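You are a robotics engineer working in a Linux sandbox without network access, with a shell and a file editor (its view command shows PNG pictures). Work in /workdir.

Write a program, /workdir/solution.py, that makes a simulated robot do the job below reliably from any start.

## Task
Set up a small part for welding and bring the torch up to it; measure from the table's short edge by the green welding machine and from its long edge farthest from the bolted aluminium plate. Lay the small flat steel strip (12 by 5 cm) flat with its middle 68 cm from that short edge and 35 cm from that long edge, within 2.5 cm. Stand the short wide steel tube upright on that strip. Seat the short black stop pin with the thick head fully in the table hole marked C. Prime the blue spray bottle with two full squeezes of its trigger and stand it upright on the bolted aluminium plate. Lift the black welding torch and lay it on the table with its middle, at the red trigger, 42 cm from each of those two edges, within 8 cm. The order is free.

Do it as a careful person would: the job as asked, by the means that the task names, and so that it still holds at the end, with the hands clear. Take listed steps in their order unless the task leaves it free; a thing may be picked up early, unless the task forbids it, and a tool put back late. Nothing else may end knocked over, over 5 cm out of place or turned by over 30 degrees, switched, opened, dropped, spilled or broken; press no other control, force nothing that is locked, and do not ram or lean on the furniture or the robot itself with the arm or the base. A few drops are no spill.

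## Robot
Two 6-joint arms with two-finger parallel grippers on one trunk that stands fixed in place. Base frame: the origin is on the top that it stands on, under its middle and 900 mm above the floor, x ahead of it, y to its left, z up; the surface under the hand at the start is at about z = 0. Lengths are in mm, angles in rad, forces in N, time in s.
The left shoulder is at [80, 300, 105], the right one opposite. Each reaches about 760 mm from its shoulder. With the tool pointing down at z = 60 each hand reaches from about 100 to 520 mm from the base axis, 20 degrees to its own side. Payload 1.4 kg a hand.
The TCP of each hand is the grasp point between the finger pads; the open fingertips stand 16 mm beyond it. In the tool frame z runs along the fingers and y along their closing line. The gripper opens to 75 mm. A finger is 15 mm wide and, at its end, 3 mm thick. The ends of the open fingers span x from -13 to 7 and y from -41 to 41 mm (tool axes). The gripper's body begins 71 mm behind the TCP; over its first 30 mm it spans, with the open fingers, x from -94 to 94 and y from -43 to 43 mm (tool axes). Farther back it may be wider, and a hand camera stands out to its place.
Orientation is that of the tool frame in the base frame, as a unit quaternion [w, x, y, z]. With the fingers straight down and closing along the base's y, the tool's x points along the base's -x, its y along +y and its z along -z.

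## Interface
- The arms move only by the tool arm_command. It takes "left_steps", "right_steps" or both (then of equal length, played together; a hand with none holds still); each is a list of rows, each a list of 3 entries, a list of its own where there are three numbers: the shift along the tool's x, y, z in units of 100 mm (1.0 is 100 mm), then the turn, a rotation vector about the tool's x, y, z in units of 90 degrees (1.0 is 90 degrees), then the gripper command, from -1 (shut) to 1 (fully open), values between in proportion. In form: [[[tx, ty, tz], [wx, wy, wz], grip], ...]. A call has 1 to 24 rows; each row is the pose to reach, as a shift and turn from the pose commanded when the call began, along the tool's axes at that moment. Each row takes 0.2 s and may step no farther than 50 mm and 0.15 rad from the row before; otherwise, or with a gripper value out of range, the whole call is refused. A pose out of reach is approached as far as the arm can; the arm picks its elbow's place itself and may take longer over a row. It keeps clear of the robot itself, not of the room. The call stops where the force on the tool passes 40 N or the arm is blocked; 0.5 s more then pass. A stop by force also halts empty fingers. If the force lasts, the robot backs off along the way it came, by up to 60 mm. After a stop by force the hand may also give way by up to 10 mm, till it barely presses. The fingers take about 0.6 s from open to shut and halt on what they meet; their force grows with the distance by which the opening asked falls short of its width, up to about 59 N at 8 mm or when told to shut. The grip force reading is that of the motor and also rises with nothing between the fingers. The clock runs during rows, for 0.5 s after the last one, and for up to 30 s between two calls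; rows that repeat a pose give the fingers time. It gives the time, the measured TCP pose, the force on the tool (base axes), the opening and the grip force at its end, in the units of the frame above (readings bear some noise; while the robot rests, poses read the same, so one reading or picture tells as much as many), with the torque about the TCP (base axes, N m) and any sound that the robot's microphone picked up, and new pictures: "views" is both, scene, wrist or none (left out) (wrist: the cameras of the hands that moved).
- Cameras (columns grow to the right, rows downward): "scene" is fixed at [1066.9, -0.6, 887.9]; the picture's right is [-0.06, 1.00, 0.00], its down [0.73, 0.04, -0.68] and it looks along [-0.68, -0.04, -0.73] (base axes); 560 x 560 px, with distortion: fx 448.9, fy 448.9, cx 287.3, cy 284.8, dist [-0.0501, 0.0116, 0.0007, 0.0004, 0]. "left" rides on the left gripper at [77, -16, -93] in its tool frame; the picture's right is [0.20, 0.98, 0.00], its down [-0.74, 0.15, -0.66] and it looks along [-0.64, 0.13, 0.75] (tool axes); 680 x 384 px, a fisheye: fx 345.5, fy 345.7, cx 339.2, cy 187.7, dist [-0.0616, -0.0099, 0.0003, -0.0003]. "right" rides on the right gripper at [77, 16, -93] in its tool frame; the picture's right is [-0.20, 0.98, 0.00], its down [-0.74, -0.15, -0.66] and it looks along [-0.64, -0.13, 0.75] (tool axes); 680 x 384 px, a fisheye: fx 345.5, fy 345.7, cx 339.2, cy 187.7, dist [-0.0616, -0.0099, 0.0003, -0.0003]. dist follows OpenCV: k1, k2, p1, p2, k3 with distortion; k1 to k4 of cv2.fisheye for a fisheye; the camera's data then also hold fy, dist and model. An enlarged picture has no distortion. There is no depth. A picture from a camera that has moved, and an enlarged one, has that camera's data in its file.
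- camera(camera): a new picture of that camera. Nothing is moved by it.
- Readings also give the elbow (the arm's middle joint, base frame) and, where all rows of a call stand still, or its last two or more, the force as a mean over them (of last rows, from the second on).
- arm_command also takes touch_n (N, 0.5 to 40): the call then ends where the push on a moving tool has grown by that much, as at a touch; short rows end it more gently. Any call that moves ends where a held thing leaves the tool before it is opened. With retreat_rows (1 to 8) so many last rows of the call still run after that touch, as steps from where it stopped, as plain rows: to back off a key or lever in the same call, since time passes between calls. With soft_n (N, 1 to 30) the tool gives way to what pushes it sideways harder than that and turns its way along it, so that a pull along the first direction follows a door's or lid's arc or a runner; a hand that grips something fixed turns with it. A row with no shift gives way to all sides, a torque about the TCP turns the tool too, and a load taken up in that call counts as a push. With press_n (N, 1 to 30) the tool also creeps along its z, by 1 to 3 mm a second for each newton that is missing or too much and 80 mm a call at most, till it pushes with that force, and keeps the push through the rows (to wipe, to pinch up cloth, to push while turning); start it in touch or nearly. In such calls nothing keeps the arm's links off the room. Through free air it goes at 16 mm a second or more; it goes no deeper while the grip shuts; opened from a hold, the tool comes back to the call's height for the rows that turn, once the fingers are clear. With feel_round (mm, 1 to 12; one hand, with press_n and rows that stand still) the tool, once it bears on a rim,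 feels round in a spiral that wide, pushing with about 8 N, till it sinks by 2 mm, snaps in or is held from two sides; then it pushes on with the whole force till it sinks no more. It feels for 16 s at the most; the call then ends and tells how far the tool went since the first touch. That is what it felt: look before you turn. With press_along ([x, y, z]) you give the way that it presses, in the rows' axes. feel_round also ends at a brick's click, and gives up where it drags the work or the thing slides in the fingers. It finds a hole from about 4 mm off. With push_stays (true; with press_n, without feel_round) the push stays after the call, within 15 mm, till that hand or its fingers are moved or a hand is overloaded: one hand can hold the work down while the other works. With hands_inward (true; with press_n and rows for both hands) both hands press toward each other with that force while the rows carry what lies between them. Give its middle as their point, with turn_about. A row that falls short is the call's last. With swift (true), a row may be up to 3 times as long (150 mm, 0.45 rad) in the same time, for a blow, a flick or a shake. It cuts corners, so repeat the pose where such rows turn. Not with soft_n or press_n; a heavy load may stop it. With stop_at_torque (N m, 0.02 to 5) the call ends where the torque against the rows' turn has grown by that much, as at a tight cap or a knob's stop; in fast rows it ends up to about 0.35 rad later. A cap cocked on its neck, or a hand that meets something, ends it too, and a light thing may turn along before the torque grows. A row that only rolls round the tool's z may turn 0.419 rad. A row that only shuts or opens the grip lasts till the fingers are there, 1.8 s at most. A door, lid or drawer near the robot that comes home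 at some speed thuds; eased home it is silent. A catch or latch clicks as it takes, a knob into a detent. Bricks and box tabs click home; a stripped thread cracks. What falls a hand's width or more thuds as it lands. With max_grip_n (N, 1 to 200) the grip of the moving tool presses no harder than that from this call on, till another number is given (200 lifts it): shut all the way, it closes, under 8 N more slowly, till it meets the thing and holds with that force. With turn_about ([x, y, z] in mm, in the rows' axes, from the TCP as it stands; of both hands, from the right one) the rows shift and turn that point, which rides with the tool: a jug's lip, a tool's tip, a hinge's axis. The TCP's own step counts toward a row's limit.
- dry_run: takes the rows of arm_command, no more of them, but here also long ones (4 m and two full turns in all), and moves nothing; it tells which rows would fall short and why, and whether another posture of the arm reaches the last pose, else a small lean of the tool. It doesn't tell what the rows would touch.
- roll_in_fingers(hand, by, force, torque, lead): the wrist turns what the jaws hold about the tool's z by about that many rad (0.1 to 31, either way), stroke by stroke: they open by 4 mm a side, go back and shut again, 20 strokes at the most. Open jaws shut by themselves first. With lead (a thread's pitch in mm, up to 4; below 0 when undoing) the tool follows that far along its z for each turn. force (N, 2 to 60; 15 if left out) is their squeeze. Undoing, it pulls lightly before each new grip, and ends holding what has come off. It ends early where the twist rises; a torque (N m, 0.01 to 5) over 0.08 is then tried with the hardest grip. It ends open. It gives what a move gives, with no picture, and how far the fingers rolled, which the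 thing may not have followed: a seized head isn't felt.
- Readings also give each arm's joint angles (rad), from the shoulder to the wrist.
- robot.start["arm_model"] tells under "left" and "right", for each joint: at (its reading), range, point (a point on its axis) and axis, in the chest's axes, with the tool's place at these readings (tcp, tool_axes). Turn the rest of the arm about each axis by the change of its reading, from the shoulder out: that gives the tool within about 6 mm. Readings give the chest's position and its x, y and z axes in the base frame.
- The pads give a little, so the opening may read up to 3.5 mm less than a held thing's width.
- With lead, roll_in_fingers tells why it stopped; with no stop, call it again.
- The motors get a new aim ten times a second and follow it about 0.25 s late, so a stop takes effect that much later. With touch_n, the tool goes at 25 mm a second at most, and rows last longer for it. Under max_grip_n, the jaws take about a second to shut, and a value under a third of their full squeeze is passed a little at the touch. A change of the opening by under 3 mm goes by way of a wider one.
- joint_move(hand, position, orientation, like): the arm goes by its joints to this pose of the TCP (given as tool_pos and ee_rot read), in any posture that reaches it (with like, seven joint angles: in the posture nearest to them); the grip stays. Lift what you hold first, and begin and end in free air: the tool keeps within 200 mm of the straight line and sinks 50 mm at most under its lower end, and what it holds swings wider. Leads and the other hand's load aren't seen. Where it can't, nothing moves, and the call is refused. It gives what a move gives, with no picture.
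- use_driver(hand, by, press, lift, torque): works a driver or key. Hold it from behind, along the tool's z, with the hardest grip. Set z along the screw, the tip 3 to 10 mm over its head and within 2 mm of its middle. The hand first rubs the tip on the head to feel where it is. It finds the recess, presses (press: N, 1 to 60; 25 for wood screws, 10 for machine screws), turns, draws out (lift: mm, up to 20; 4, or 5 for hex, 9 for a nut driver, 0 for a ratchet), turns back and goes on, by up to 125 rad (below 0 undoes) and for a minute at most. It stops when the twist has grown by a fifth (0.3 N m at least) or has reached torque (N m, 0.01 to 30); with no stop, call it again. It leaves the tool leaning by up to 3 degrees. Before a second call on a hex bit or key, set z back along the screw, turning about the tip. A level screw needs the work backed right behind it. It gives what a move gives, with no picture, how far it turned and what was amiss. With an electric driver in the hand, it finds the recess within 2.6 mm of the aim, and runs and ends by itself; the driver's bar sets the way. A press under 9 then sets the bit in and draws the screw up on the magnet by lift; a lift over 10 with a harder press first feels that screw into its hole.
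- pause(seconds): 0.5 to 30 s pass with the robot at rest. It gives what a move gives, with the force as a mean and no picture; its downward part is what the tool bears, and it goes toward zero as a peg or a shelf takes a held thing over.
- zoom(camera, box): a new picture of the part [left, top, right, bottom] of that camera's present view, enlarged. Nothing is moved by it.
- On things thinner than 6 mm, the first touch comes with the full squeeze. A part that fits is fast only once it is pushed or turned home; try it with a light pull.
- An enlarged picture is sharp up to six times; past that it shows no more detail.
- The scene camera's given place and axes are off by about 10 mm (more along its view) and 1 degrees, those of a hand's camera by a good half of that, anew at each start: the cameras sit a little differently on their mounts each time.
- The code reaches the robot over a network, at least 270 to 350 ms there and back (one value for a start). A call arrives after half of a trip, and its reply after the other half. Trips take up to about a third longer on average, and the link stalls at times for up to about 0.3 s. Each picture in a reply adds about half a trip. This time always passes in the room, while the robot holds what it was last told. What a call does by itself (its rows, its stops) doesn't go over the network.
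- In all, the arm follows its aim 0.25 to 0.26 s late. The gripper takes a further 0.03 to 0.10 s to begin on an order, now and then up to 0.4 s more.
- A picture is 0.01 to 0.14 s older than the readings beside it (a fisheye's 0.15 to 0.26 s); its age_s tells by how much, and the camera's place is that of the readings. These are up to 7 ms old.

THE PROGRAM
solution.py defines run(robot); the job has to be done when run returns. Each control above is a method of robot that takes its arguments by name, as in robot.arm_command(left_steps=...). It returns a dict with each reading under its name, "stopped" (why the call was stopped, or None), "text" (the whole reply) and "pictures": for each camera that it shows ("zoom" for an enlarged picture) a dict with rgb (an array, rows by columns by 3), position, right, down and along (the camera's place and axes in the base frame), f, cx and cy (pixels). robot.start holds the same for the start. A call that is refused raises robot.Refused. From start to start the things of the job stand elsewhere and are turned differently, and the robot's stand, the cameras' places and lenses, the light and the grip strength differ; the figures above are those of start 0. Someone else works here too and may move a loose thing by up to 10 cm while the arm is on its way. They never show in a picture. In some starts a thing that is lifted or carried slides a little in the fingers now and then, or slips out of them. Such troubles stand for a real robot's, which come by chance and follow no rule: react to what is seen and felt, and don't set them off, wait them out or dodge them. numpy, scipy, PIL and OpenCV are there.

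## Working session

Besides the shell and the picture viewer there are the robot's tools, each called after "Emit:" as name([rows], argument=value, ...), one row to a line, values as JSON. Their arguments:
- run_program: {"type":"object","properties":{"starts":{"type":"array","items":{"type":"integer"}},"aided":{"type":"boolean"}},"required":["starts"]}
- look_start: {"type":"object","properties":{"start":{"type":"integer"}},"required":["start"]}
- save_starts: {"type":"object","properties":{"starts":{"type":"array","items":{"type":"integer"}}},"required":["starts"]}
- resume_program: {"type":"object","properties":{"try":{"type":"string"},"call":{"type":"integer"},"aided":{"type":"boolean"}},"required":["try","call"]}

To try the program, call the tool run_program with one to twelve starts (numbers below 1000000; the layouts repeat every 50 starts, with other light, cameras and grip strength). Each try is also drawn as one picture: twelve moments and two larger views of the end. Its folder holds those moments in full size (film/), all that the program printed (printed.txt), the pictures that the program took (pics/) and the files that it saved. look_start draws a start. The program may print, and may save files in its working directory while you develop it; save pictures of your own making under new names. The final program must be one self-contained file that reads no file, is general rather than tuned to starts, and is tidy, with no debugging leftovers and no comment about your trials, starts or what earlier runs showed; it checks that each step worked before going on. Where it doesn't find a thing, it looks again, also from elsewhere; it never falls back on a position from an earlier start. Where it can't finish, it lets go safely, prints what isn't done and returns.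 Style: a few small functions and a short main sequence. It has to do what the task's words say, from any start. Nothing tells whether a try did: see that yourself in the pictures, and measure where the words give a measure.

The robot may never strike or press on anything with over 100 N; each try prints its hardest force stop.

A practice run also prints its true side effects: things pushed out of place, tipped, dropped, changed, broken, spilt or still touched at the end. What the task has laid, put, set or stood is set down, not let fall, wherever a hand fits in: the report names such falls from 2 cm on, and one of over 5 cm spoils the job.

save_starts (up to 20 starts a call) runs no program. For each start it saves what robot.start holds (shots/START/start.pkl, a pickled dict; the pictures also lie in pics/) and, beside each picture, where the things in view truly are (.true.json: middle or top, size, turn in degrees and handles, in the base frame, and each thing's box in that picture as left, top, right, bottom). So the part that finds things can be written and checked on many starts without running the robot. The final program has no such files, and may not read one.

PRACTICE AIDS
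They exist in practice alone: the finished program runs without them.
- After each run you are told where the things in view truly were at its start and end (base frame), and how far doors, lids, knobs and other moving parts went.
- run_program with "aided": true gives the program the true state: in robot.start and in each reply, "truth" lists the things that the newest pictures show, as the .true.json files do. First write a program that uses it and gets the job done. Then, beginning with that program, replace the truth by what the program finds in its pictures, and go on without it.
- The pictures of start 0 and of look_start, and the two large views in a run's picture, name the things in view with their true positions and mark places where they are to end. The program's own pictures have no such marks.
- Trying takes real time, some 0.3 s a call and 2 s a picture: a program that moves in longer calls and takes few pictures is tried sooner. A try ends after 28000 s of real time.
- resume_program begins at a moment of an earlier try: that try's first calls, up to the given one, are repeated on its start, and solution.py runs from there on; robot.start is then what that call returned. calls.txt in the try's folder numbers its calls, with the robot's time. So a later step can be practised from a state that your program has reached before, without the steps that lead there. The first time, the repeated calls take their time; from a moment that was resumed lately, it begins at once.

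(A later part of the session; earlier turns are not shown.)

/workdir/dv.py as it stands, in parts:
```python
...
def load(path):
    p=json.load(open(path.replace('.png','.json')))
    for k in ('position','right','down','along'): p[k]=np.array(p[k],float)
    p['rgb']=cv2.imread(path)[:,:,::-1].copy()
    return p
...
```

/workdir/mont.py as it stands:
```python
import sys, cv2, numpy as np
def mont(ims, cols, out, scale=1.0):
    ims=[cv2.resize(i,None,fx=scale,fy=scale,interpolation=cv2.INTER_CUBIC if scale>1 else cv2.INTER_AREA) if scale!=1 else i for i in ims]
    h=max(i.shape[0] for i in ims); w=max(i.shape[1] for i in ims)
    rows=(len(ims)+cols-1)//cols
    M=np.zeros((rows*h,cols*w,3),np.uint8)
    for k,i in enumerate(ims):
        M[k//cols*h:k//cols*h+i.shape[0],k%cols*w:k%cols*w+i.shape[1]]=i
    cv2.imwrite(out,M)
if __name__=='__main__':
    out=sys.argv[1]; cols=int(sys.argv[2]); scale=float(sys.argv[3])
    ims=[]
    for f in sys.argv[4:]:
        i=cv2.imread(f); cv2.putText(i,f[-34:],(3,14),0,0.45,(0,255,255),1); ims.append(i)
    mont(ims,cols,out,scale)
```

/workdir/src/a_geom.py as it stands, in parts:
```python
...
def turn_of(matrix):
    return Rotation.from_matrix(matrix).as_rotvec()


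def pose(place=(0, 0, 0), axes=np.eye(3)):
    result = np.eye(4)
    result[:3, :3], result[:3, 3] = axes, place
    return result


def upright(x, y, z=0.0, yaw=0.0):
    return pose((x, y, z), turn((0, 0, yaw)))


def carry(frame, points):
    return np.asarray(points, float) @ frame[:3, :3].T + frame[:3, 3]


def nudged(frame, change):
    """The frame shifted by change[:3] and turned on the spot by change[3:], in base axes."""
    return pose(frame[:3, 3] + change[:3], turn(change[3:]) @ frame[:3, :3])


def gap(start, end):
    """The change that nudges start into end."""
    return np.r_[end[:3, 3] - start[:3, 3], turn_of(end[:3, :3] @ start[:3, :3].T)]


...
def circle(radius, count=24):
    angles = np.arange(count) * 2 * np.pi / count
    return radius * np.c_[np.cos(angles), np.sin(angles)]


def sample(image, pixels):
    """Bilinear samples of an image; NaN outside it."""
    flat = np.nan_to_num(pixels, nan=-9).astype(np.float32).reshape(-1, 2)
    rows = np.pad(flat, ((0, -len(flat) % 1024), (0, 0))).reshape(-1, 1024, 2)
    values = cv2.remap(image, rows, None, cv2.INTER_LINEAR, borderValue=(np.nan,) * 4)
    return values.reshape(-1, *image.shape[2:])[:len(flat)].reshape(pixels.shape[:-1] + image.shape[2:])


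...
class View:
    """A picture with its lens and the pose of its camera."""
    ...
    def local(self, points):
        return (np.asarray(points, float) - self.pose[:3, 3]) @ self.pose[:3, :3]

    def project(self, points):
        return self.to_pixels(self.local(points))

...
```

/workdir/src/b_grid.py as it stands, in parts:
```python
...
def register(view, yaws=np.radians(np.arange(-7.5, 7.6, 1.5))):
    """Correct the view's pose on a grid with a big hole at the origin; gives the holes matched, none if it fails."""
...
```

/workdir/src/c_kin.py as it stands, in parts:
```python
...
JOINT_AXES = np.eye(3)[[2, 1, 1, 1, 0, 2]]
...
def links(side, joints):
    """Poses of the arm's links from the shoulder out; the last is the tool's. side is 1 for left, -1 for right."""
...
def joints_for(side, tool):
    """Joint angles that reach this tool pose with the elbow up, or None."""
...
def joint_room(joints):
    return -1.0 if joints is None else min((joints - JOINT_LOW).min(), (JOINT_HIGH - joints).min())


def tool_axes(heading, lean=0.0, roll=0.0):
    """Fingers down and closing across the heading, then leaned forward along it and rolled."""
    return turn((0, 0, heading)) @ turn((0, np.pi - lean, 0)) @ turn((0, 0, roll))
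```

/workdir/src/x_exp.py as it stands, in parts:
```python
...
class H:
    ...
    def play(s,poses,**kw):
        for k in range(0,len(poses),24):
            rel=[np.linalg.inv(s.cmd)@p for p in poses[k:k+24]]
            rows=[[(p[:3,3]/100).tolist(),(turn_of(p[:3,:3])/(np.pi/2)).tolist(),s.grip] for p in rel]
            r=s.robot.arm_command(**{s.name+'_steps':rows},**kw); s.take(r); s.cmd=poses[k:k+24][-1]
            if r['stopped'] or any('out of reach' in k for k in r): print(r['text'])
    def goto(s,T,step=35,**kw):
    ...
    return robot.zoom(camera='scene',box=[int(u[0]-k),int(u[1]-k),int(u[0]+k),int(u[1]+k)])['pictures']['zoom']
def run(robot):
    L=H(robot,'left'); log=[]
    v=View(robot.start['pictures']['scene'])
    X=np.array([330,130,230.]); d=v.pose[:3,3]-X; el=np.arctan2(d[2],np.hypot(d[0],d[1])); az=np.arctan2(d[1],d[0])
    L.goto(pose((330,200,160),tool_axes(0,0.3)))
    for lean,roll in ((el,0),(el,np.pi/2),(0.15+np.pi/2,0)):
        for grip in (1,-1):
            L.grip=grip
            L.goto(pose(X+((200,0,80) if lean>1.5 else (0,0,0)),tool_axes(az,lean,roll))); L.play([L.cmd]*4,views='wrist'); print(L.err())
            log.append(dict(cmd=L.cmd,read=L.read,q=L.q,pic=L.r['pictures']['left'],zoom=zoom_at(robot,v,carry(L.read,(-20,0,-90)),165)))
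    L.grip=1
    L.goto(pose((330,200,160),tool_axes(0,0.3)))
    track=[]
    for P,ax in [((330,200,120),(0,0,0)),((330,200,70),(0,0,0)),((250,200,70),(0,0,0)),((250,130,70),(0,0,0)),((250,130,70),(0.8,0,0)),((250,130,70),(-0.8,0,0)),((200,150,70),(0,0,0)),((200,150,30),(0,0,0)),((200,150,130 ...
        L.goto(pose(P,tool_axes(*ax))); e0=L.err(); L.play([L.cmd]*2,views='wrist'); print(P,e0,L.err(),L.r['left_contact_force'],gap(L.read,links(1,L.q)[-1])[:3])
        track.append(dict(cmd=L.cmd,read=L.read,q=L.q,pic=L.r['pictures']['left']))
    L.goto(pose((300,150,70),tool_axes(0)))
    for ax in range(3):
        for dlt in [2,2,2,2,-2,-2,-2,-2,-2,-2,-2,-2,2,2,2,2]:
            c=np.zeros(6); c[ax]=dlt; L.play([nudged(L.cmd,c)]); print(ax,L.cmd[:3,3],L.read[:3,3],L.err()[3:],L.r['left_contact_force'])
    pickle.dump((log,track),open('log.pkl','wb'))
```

View /workdir/viz/a.png

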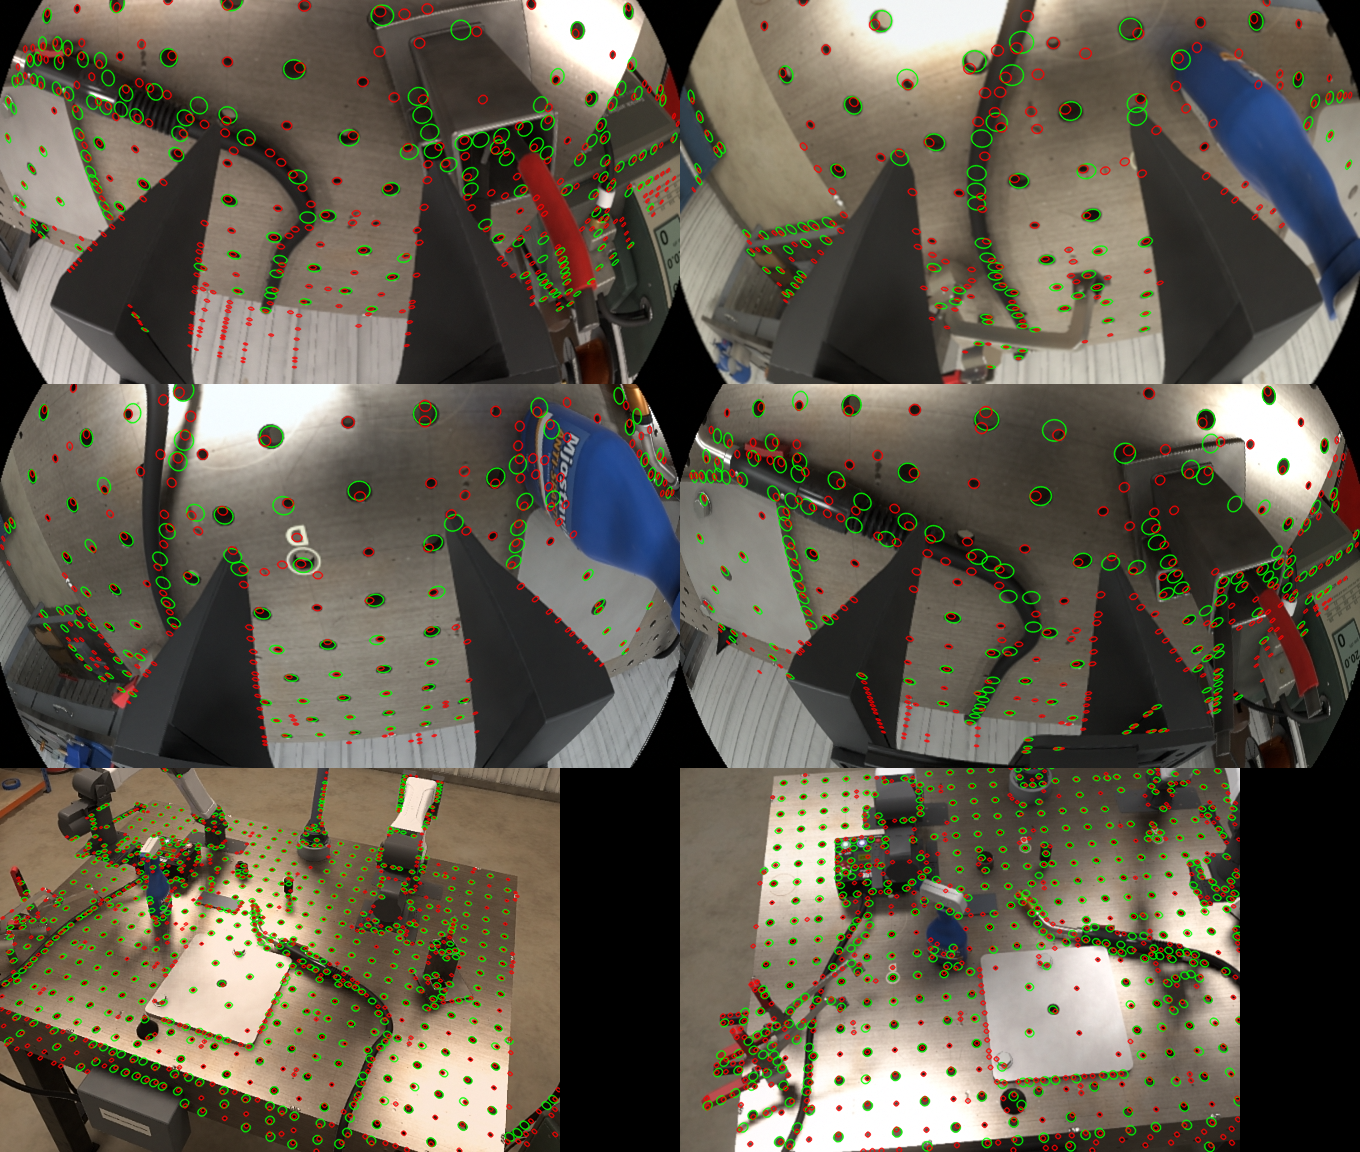

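```bash
cd /workdir; sed -i 's/rows = np.pad(flat, ((0, -len(flat) % 1024), (0, 0)))/rows = np.pad(flat, ((0, 1024 - len(flat) % 1024), (0, 0)))/' src/a_geom.py; python3 t_grip.py 2>&1 | tail -22; python3 - <<'E'
import pickle
exec(open('/workdir/src/a_geom.py').read())
np.set_printoptions(precision=2,suppress=True,linewidth=200)
def readpose(r,n):
    w,x,y,z=r[n+'_ee_rot']; return pose(r[n+'_tool_pos'],Rotation.from_quat([x,y,z,w]).as_matrix())
for s in range(5):
    st=pickle.load(open(f'/workdir/shots/{s}/start.pkl','rb'))
    for n in ('left','right'):
        M=np.linalg.inv(readpose(st,n))@View(st['pictures'][n]).told; p=st['pictures'][n]; print(s,n,M[:3,3],np.degrees(turn_of(M[:3,:3])),p['f'],p['cx'],p['cy'])
E
```

```text
3 97
4 0
5 0
003_left.png 100 [329. 131. 229.] [-0.67 -0.14  1.61  1.11 -0.34 -0.48] [-3.62  7.   -6.5 ] [3.22 1.88 0.08]
007_left.png 96 [330. 132. 230.] [-0.67 -0.14  1.61  1.11 -0.34 -0.48] [-3.77  6.28 -6.3 ] [ 3.21  1.89 -0.01]
011_left.png 112 [330. 129. 230.] [-0.89 -0.14  1.7   1.09 -0.45  0.88] [-1.74 15.96 -5.54] [3.36 1.66 0.09]
014_left.png 97 [330. 127. 231.] [-0.89 -0.13  1.7   1.09 -0.45  0.88] [-1.73 16.29 -5.28] [3.33 1.58 0.05]
018_left.png 0 [530. 132. 314.] [-0.47 -0.02  2.02 -0.59 -0.37  0.06] [0. 0. 0.] [0. 0. 0.]
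022_left.png 0 [530. 132. 314.] [-0.47 -0.02  2.02 -0.59 -0.37  0.06] [0. 0. 0.] [0. 0. 0.]
027_left.png 56 [330. 200. 121.] [-0.31  0.21  1.61  1.32 -0.   -0.31] [-1.27  1.18  5.13] [ 2.44  2.26 -0.31]
029_left.png 40 [332. 200.  71.] [-0.31  0.24  1.77  1.13 -0.01 -0.31] [-1.31  1.21  5.43] [ 2.44  2.32 -0.33]
032_left.png 48 [250. 201.  70.] [-0.4  -0.04  2.09  1.1  -0.   -0.4 ] [-0.55  4.78  4.27] [ 2.71  2.09 -0.18]
034_left.png 49 [249. 130.  71.] [-0.63  0.08  1.96  1.1  -0.   -0.63] [0.97 6.94 3.58] [ 3.37  1.35 -0.33]
037_left.png 47 [248. 130.  70.] [-0.57 -0.02  2.06  1.1   0.   -1.36] [4.27 6.38 1.63] [ 3.6   1.81 -0.48]
040_left.png 48 [250. 129.  70.] [-0.74  0.12  1.92  1.1  -0.    0.05] [ 0.33 12.5   5.03] [ 3.24  1.37 -0.07]
042_left.png 48 [200. 150.  69.] [-0.69 -0.1   2.14  1.11 -0.   -0.68] [1.61 8.1  3.42] [ 3.47  1.21 -0.43]
045_left.png 33 [199. 150.  31.] [-0.69 -0.06  2.27  0.94 -0.   -0.69] [1.94 8.75 3.36] [ 3.47  1.22 -0.38]
047_left.png 89 [202. 149. 129.] [-0.68 -0.12  1.92  1.35 -0.   -0.68] [2.01 7.53 2.85] [ 3.46  1.25 -0.31]
050_left.png 66 [303. 249. 131.] [-0.18  0.07  1.73  1.34 -0.01 -0.18] [-1.51  0.48  5.33] [ 1.88  2.46 -0.17]
052_left.png 71 [299. 250. 201.] [-0.24 -0.34  1.83  1.17 -0.11 -0.21] [-5.03  1.   -4.09] [1.85 2.83 0.29]
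055_left.png 55 [399. 150. 201.] [-0.54 -0.09  1.76  0.76 -0.37 -0.4 ] [-4.19  3.98 -9.6 ] [2.75 2.33 0.04]
057_left.png 0 [501.  99. 173.] [-0.44  0.03  2.14 -0.33 -0.04 -0.02] [0. 0. 0.] [0. 0. 0.]
0 left [ 78.   -16.67 -95.4 ] [-34.23 -27.99  74.74] 345.5 339.2 187.7
0 right [ 77.78  16.65 -93.06] [-29.48 -36.29  96.79] 345.5 339.2 187.7
1 left [ 78.47 -16.38 -94.98] [-34.27 -28.13  74.73] 345.5 339.2 187.7
1 right [ 77.62  16.13 -93.46] [-29.42 -36.3   96.82] 345.5 339.2 187.7
2 left [ 78.58 -16.3  -94.99] [-34.44 -27.89  74.74] 345.5 339.2 187.7
2 right [ 77.78  16.31 -92.98] [-29.39 -36.23  96.85] 345.5 339.2 187.7
3 left [ 78.09 -15.56 -95.28] [-34.4  -27.91  74.69] 345.5 339.2 187.7
3 right [ 77.36  16.61 -93.11] [-29.6  -36.33  96.73] 345.5 339.2 187.7
4 left [ 76.35 -16.69 -95.34] [-34.53 -27.94  74.72] 345.5 339.2 187.7
4 right [ 77.35  15.69 -93.34] [-29.62 -36.25  96.79] 345.5 339.2 187.7
```

View /workdir/viz/a.png

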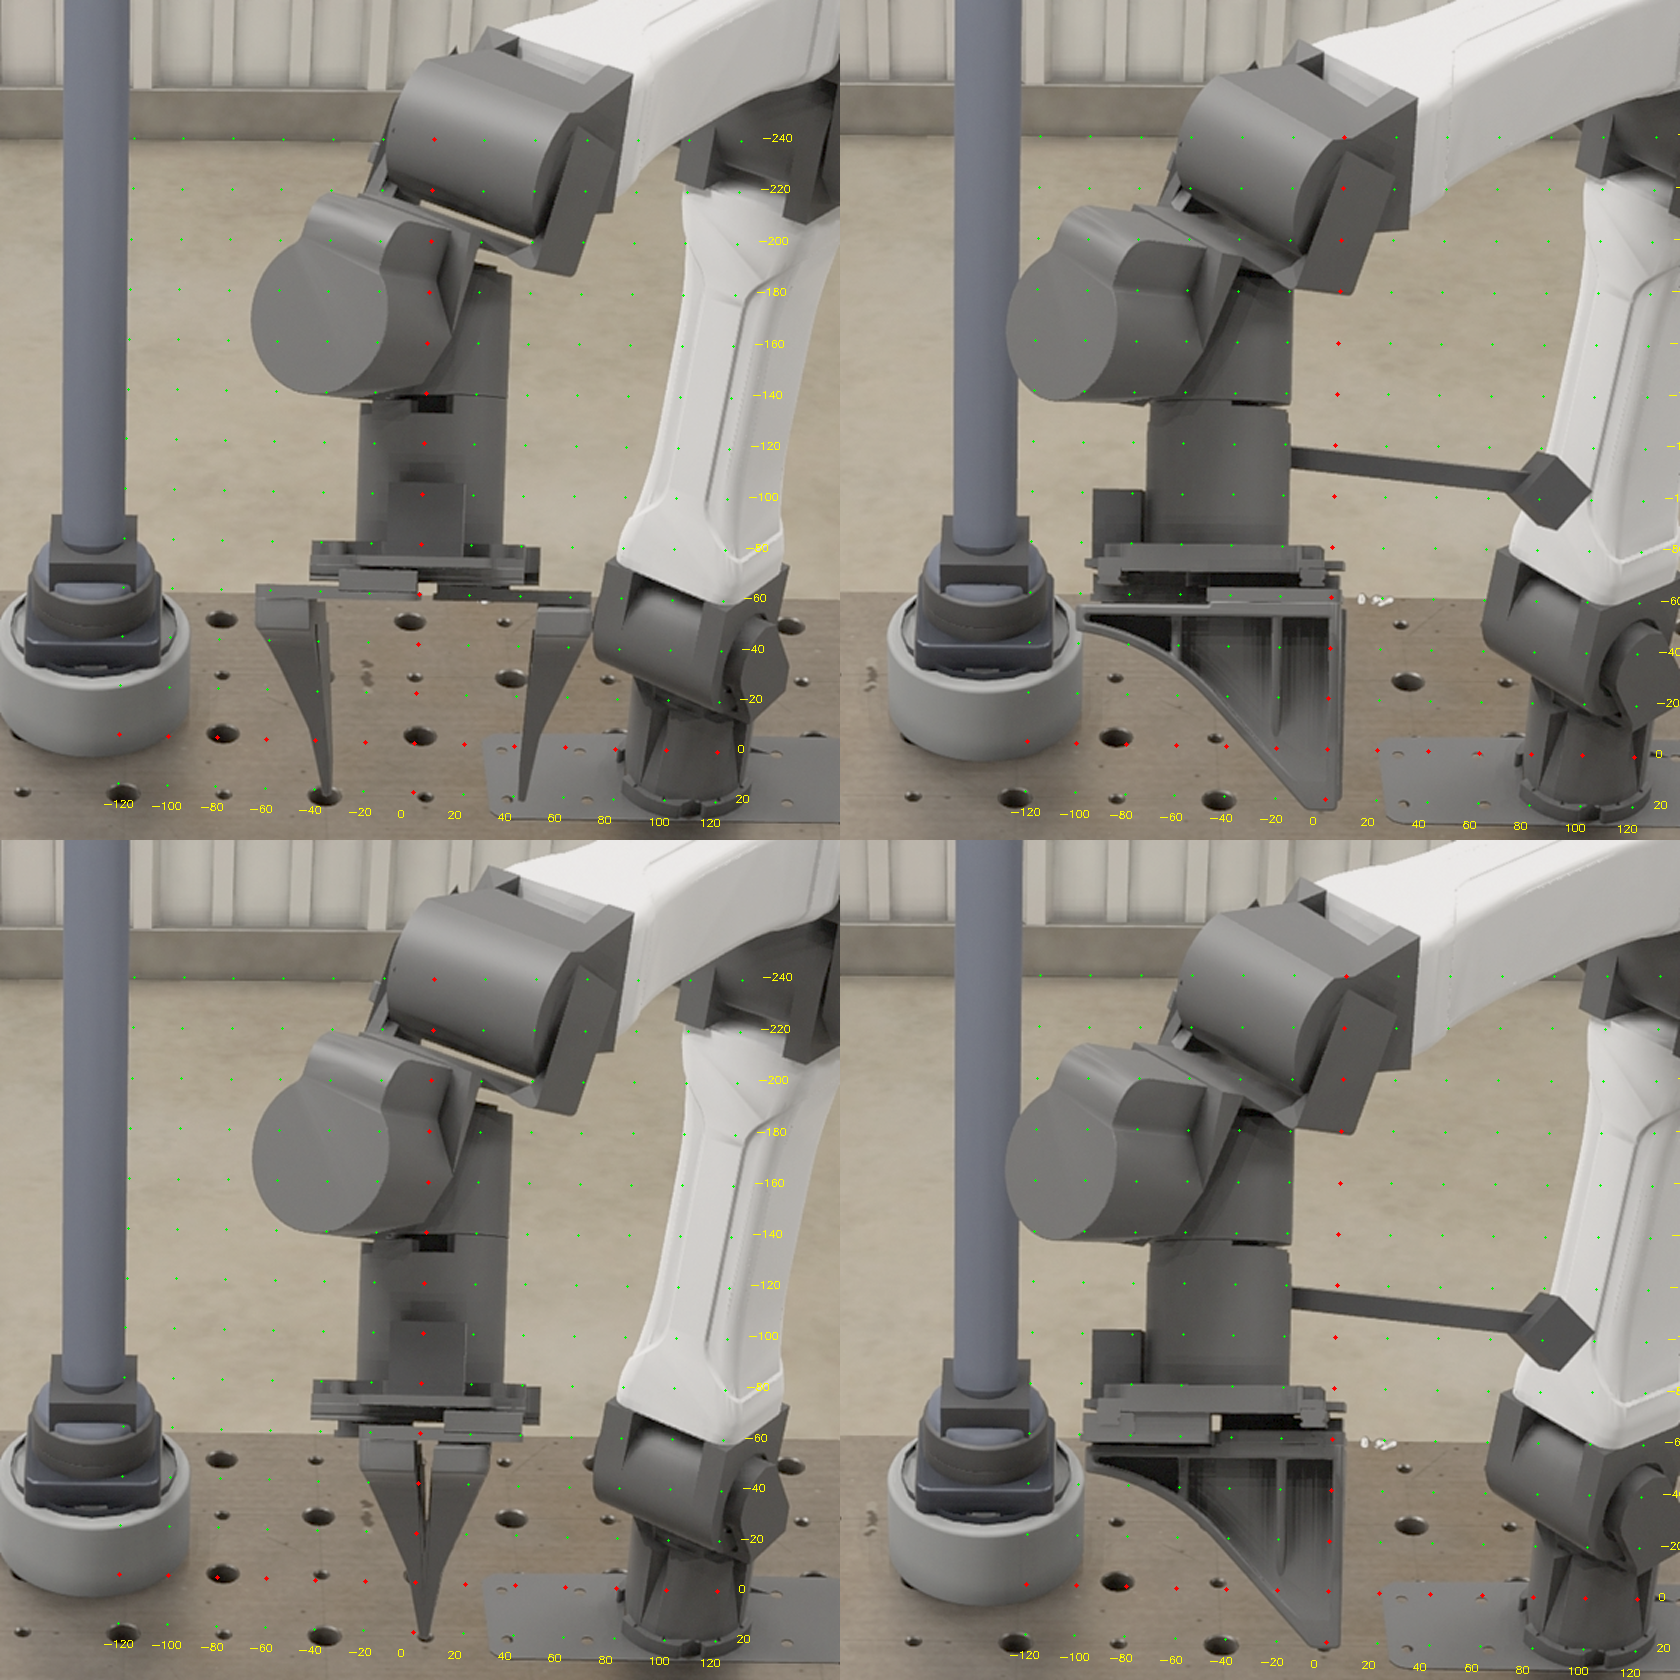

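```bash
cd /workdir
cat > t_model.py <<'E'
import pickle,glob
from dv import truth, save, load
exec(open('src/a_geom.py').read()+open('src/b_grid.py').read()+open('src/c_kin.py').read())
np.set_printoptions(precision=2,suppress=True,linewidth=200)
st=pickle.load(open('shots/1/start.pkl','rb'))
def readpose(r,n):
    w,x,y,z=r[n+'_ee_rot']; return pose(r[n+'_tool_pos'],Rotation.from_quat([x,y,z,w]).as_matrix())
M=np.linalg.inv(readpose(st,'left'))@View(st['pictures']['left']).told
G=upright(331.8,-237.4)
def reg(v):
    v.pose=np.linalg.inv(G)@v.told; m=register(v); v.pose=G@v.pose; return len(m)
data=[]
for w in sorted(glob.glob('runs/007_start1/pics/*left.png')):
    v=View(load(w)); n=reg(v)
    if n: data.append((joints_for(1,v.told@np.linalg.inv(M)),v.pose))
def sag(q):
    F=links(1,q); pts=[(F[0][:3,3]+F[1][:3,3])/2,(F[1][:3,3]+F[2][:3,3])/2,F[3][:3,3],carry(F[5],(-43,0,-100))]; m=[1.4,1.0,0.8,0.8]
    t=np.zeros(6)
    for j in range(1,5):
        ax=F[j][:3,:3]@JOINT_AXES[j]; o=F[j-1][:3,3]
        t[j]=sum(mm*9.81*np.cross(p-o,(0,0,-1))@ax/1000 for p,mm in list(zip(pts,m))[j-1:])
    return t
for name,sig in [('off+mount',np.r_[[.05]*6,[5]*3,[.01]*3,[1e-6]*6,[1e-6]*3]),('off+mount+sag',np.r_[[.05]*6,[5]*3,[.01]*3,[.01]*6,[1e-6]*3]),('free mount',np.r_[[.05]*6,[15]*3,[.06]*3,[1e-6]*6,[1e-6]*3]),('free mount+sag',np.r_[[.05]*6,[15]*3,[.06]*3,[.01]*6,[1e-6]*3]),('all',np.r_[[.05]*6,[15]*3,[.06]*3,[.01]*6,[5]*3])]:
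    def res(u):
        p=u*sig; out=[]
        for q,C in data:
            T=pose(p[18:21])@links(1,q+p[:6]+p[12:18]*sag(q))[-1]@nudged(M,p[6:12]); g=gap(T,C); out.append(np.r_[g[:3],np.degrees(g[3:])*4])
        return np.r_[np.ravel(out),u]
    f=least_squares(res,np.zeros(21)); p=f.x*sig; R=f.fun[:-21].reshape(-1,6)
    print(name,'rms',R.std(0)/[1,1,1,4,4,4],'\n off',np.degrees(p[:6]),'mount',p[6:9],np.degrees(p[9:12]),'sag',np.degrees(p[12:18]),p[18:])
print(R/[1,1,1,4,4,4])
E
python3 t_model.py
```

```text
off+mount rms [1.89 3.54 2.21 0.42 0.23 0.24] 
 off [ 1.19  1.83 -1.41  3.4  -1.1   1.16] mount [ 0.98 -6.34 -1.94] [ 0.03 -0.93  0.22] sag [ 0. -0.  0.  0.  0.  0.] [0. 0. 0.]
off+mount+sag rms [1.81 3.68 1.58 0.4  0.13 0.22] 
 off [ 1.04  1.94 -4.91  3.62 -1.27  1.03] mount [ 0.68 -5.83 -0.66] [ 0.01 -0.7   0.2 ] sag [ 0.   -0.06  0.62 -0.19  1.66  0.  ] [ 0.  0. -0.]
free mount rms [1.89 3.54 2.19 0.43 0.23 0.24] 
 off [ 1.21  1.84 -1.41  3.4  -1.09  0.36] mount [ 1.29 -4.67 -2.  ] [ 0.04 -0.97  1.03] sag [ 0. -0.  0.  0.  0. -0.] [ 0.  0. -0.]
free mount+sag rms [1.82 3.67 1.59 0.4  0.14 0.22] 
 off [ 1.06  1.95 -4.84  3.62 -1.26  0.32] mount [ 0.95 -4.34 -0.69] [ 0.02 -0.73  0.93] sag [ 0.   -0.06  0.61 -0.19  1.64 -0.  ] [ 0.  0. -0.]
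all rms [0.38 0.42 0.28 0.08 0.09 0.16] 
 off [-0.78 -0.17  0.62  3.26 -1.54 -0.42] mount [ 3.13 -5.08 -6.66] [ 0.18 -0.6  -0.08] sag [ 0.   -0.02  0.01  0.51  0.07 -0.  ] [16.12  1.75 -3.81]
[[ 0.49 -0.24  0.22 -0.08  0.03  0.11]
 [-0.34  0.2   0.15  0.07  0.08 -0.2 ]
 [-0.5  -0.25  0.38  0.07  0.08 -0.29]
 [ 0.02 -0.02 -0.4   0.09 -0.04  0.14]
 [-0.03  0.4  -0.26  0.05 -0.11  0.11]
 [-0.03 -0.54  0.18  0.   -0.1   0.01]
 [ 0.3  -0.56  0.45  0.01 -0.04  0.  ]
 [ 0.23  0.36 -0.09  0.   -0.05  0.16]
 [-0.03 -0.32 -0.31  0.13 -0.05  0.  ]
 [-0.38  0.06  0.24  0.    0.13 -0.11]
 [ 1.02  0.66 -0.19  0.18  0.04  0.25]
 [-0.47 -0.16 -0.1   0.1   0.   -0.07]
 [ 0.12  0.19 -0.24  0.11  0.   -0.03]
 [-0.27 -0.55 -0.53  0.09  0.01  0.04]
 [-0.1   0.4   0.22 -0.14 -0.24  0.16]
 [ 0.09 -0.38  0.29 -0.12 -0.21  0.05]
 [ 0.52  0.82 -0.18  0.01 -0.04 -0.37]]
```

```bash
cd /workdir
python3 - <<'E'
s=open('src/x_exp.py').read()
s=s[:s.index('def run(robot)')]+'''def run(robot):
    L=H(robot,'left'); R=H(robot,'right'); log=[]
    def shot(h,targets):
        h.play([h.cmd]*3,views='wrist'); p=h.r['pictures'][h.name]; v=View(p); Z=[]
        for X,half in targets:
            u=v.project(X); k=345/np.linalg.norm(v.local(X))*half
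            Z.append(robot.zoom(camera=h.name,box=[int(max(0,u[0]-k)),int(max(0,u[1]-k)),int(min(680,u[0]+k)),int(min(384,u[1]+k))])['pictures']['zoom'])
        log.append(dict(name=h.name,read=h.read,pic=p,zooms=Z)); pickle.dump(log,open('log.pkl','wb'))
    R.goto(pose((270,-290,200),tool_axes(0,0.6)))
    R.goto(pose((300,-215,160),tool_axes(0.1,0.75))); shot(R,[((430,-201,185),80),((430,-201,110),130)])
    R.goto(pose((260,-290,200),tool_axes(0,0.6)))
    L.goto(pose((380,150,160),tool_axes(-0.6,0.5)))
    L.goto(pose((420,-20,160),tool_axes(-1.5,0.75))); shot(L,[((430,-201,185),80),((430,-201,110),130)])
    L.goto(pose((330,120,150),tool_axes(-0.6,0.4)))
    L.goto(pose((270,90,80),tool_axes(-1.8,0.2))); shot(L,[((230,0,32),45),((177,-208,15),45)])
    L.goto(pose((330,120,140),tool_axes(0,0))); shot(L,[((410,90,17),120)])
'''
open('src/x_exp.py','w').write(s)
E
cat src/a_geom.py src/b_grid.py src/c_kin.py src/x_exp.py > solution.py; python3 - <<'E'
exec(open('/workdir/solution.py').read())
for s,P,ax in [(-1,(270,-290,200),(0,.6)),(-1,(300,-215,160),(0.1,0.75)),(-1,(260,-290,200),(0,.6)),(1,(380,150,160),(-0.6,0.5)),(1,(420,-20,160),(-1.5,0.75)),(1,(330,120,150),(-.6,.4)),(1,(270,90,80),(-1.8,0.2)),(1,(330,120,140),(0,0))]:
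    print(P,joint_room(joints_for(s,pose(P,tool_axes(*ax)))))
E
```

```text
(270, -290, 200) 0.41284150908755346
(300, -215, 160) 0.7666481962685847
(260, -290, 200) 0.39033053457097444
(380, 150, 160) 0.6050665574674399
(420, -20, 160) 0.582875940243456
(330, 120, 150) 0.5271333942516931
(270, 90, 80) 0.4844981020157517
(330, 120, 140) 0.09474867509444818
```

Emit:
run_program(starts=[0], aided=true)

```text
start 0: the program ran to its end; ended at 29 s after 19 calls; force stops 0; side effects: none; picture: runs/008_start0/film.png
truly, at the start (base frame, mm): welding torch middle [404.0, 88.0, 17.0], turned 118.0 degrees; welding table top [300.0, -10.0, 0.0], turned -90.0 degrees; short stop pin middle [230.0, 0.0, 32.0], turned -90.0 degrees; fixture hole marked C top [332.0, -187.0, -22.0], turned -90.0 degrees; steel coupon middle [366.0, -166.0, 3.0], turned 0.0 degrees; tube offcut middle [177.0, -208.0, 15.0], turned -88.0 degrees; anti-spatter spray middle [430.0, -201.0, 112.0], turned -90.0 degrees; anti-spatter spray trigger middle [430.0, -171.0, 180.0], turned to -0.0 degrees (shut 0.0, open 20.0); aluminium adapter plate top [596.0, -26.0, 13.0], turned -90.0 degrees; pendant power switch middle [262.0, -314.0, 64.0], turned to 12.0 degrees (shut -12.0, open 12.0); voltage trim knob middle [222.0, -314.0, 71.0], turned to -0.0 degrees (shut -90.0, open 90.0); pliers handle middle [420.0, 422.0, 125.0], turned to 0.1 degrees (shut 0.0, open 24.0); welding pliers middle [390.0, 430.0, 107.0], turned -13.0 degrees; arc enable button middle [182.0, -324.0, 61.0], slid to -0.0 (shut 0.0, open 2.0); emergency stop button middle [262.0, -429.0, 79.0], slid to 0.0 (shut 0.0, open 5.0); control pendant middle [231.0, -375.0, 33.0], turned -88.0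 degrees
truly, at the end (base frame, mm): welding torch middle [404.0, 88.0, 17.0], turned 118.0 degrees; welding table top [300.0, -10.0, 0.0], turned -90.0 degrees; short stop pin middle [230.0, 0.0, 32.0], turned -90.0 degrees; fixture hole marked C top [332.0, -187.0, -22.0], turned -90.0 degrees; steel coupon middle [366.0, -166.0, 3.0], turned 0.0 degrees; tube offcut middle [177.0, -208.0, 15.0], turned -88.0 degrees; anti-spatter spray middle [430.0, -201.0, 112.0], turned -90.0 degrees; anti-spatter spray trigger middle [430.0, -171.0, 180.0], turned to -0.0 degrees (shut 0.0, open 20.0); aluminium adapter plate top [596.0, -26.0, 13.0], turned -90.0 degrees; voltage trim knob middle [222.0, -314.0, 71.0], turned to -0.0 degrees (shut -90.0, open 90.0); pendant power switch middle [262.0, -314.0, 64.0], turned to 12.0 degrees (shut -12.0, open 12.0); torch trigger middle [414.0, 91.0, 17.0], turned to -0.0 degrees (shut 0.0, open 9.0); arc enable button middle [182.0, -324.0, 61.0], slid to -0.0 (shut 0.0, open 2.0); clear button middle [183.0, -359.0, 63.0], slid to -0.0 (shut 0.0, open 2.0); emergency stop button middle [262.0, -429.0, 79.0], slid to 0.0 (shut 0.0, open 5.0); gas test button middle [185.0, -394.0, 61.0], slid to -0.0 (shut 0.0, open 2.0)
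truly, parts that move: anti-spatter spray trigger turns from 0 (shut) to 20 (open) degrees: -0 at the start, -0 to -0 on the way, -0 at the end; pendant power switch turns from -12 (shut) to 12 (open) degrees: 12 at the start, 12 to 12 on the way, 12 at the end; voltage trim knob turns from -90 (shut) to 90 (open) degrees: -0 at the start, -0 to -0 on the way, -0 at the end; pliers handle turns from 0 (shut) to 24 (open) degrees: 0.1 at the start, 0.1 to 0.1 on the way, 0.1 at the end; arc enable button slides from 0 (shut) to 2 (open) mm: -0 at the start, -0 to -0 on the way, -0 at the end; emergency stop button slides from 0 (shut) to 5 (open) mm: 0 at the start, 0 to 0 on the way, 0 at the end; clear button slides from 0 (shut) to 2 (open) mm: -0 at the start, -0 to -0 on the way, -0 at the end; torch trigger turns from 0 (shut) to 9 (open) degrees: -0 at the start, -0 to -0 on the way, -0 at the end
```

```bash
cd /workdir; cat > t_meas.py <<'E'
import pickle,glob
exec(open('src/a_geom.py').read()+open('src/b_grid.py').read()+open('src/c_kin.py').read())
np.set_printoptions(precision=2,suppress=True,linewidth=200)
log=pickle.load(open(sorted(glob.glob('runs/*start0/log.pkl'))[-1],'rb'))
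G=upright(331.8,-187.4)
def reg(v):
    v.pose=np.linalg.inv(G)@v.told; m=register(v); v.pose=G@v.pose; return len(m)
def plane(v,o,a,b,ra,rb,k,st=10):
    A=np.arange(ra[0],ra[1],1/k); B=np.arange(rb[1],rb[0],-1/k)
    P=np.array(o)+A[None,:,None]*np.array(a)+B[:,None,None]*np.array(b)
    im=np.uint8(255*(np.nan_to_num(sample(v.rgb,v.project(P)))/255)**.6).copy()
    for x in range(ra[0],ra[1],st):
        for y in range(rb[0],rb[1],st): cv2.circle(im,(int((x-ra[0])*k),int((rb[1]-y)*k)),1 if x else 2,(0,255,0) if x else (255,0,0),-1)
        if x%(2*st)==0: cv2.putText(im,str(x),(int((x-ra[0])*k)-8,10),0,.35,(255,255,0))
    for y in range(rb[0],rb[1],st): cv2.putText(im,str(y),(0,int((rb[1]-y)*k)+3),0,.35,(255,255,0))
    return im[:,:,::-1]
Z=[]
for e in log:
    v=View(e['pic']); print(reg(v),v.pose[:3,3]); zs=[]
    for z in e['zooms']:
        w=View(z); w.pose=v.pose; zs.append(w)
    Z.append([v]+zs)
from mont import mont
if __name__=='__main__':
  a=[plane(Z[0][1],(430,-201,0),(0,1,0),(0,0,1),(-60,70),(120,240),4),plane(Z[1][1],(430,-201,0),(1,0,0),(0,0,1),(-60,70),(120,240),4),
   plane(Z[2][1],(230,0,0),(.97,-.23,0),(0,0,1),(-30,30),(-10,80),5,5),
   plane(Z[0][2],(430,-201,0),(0,1,0),(0,0,1),(-80,80),(-10,240),2),plane(Z[1][2],(430,-201,0),(1,0,0),(0,0,1),(-80,80),(-10,240),2),
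   plane(Z[3][0],(414,91,17),(0,-1,0),(1,0,0),(-170,180),(-150,150),1.5)]
  mont(a,3,'viz/a.png',1)
E
python3 t_meas.py
```

```text
45 [ 172.43 -216.99  173.3 ]
54 [391.96 104.12 178.17]
38 [272.35 192.7  158.24]
99 [255.62 101.24 236.53]
```

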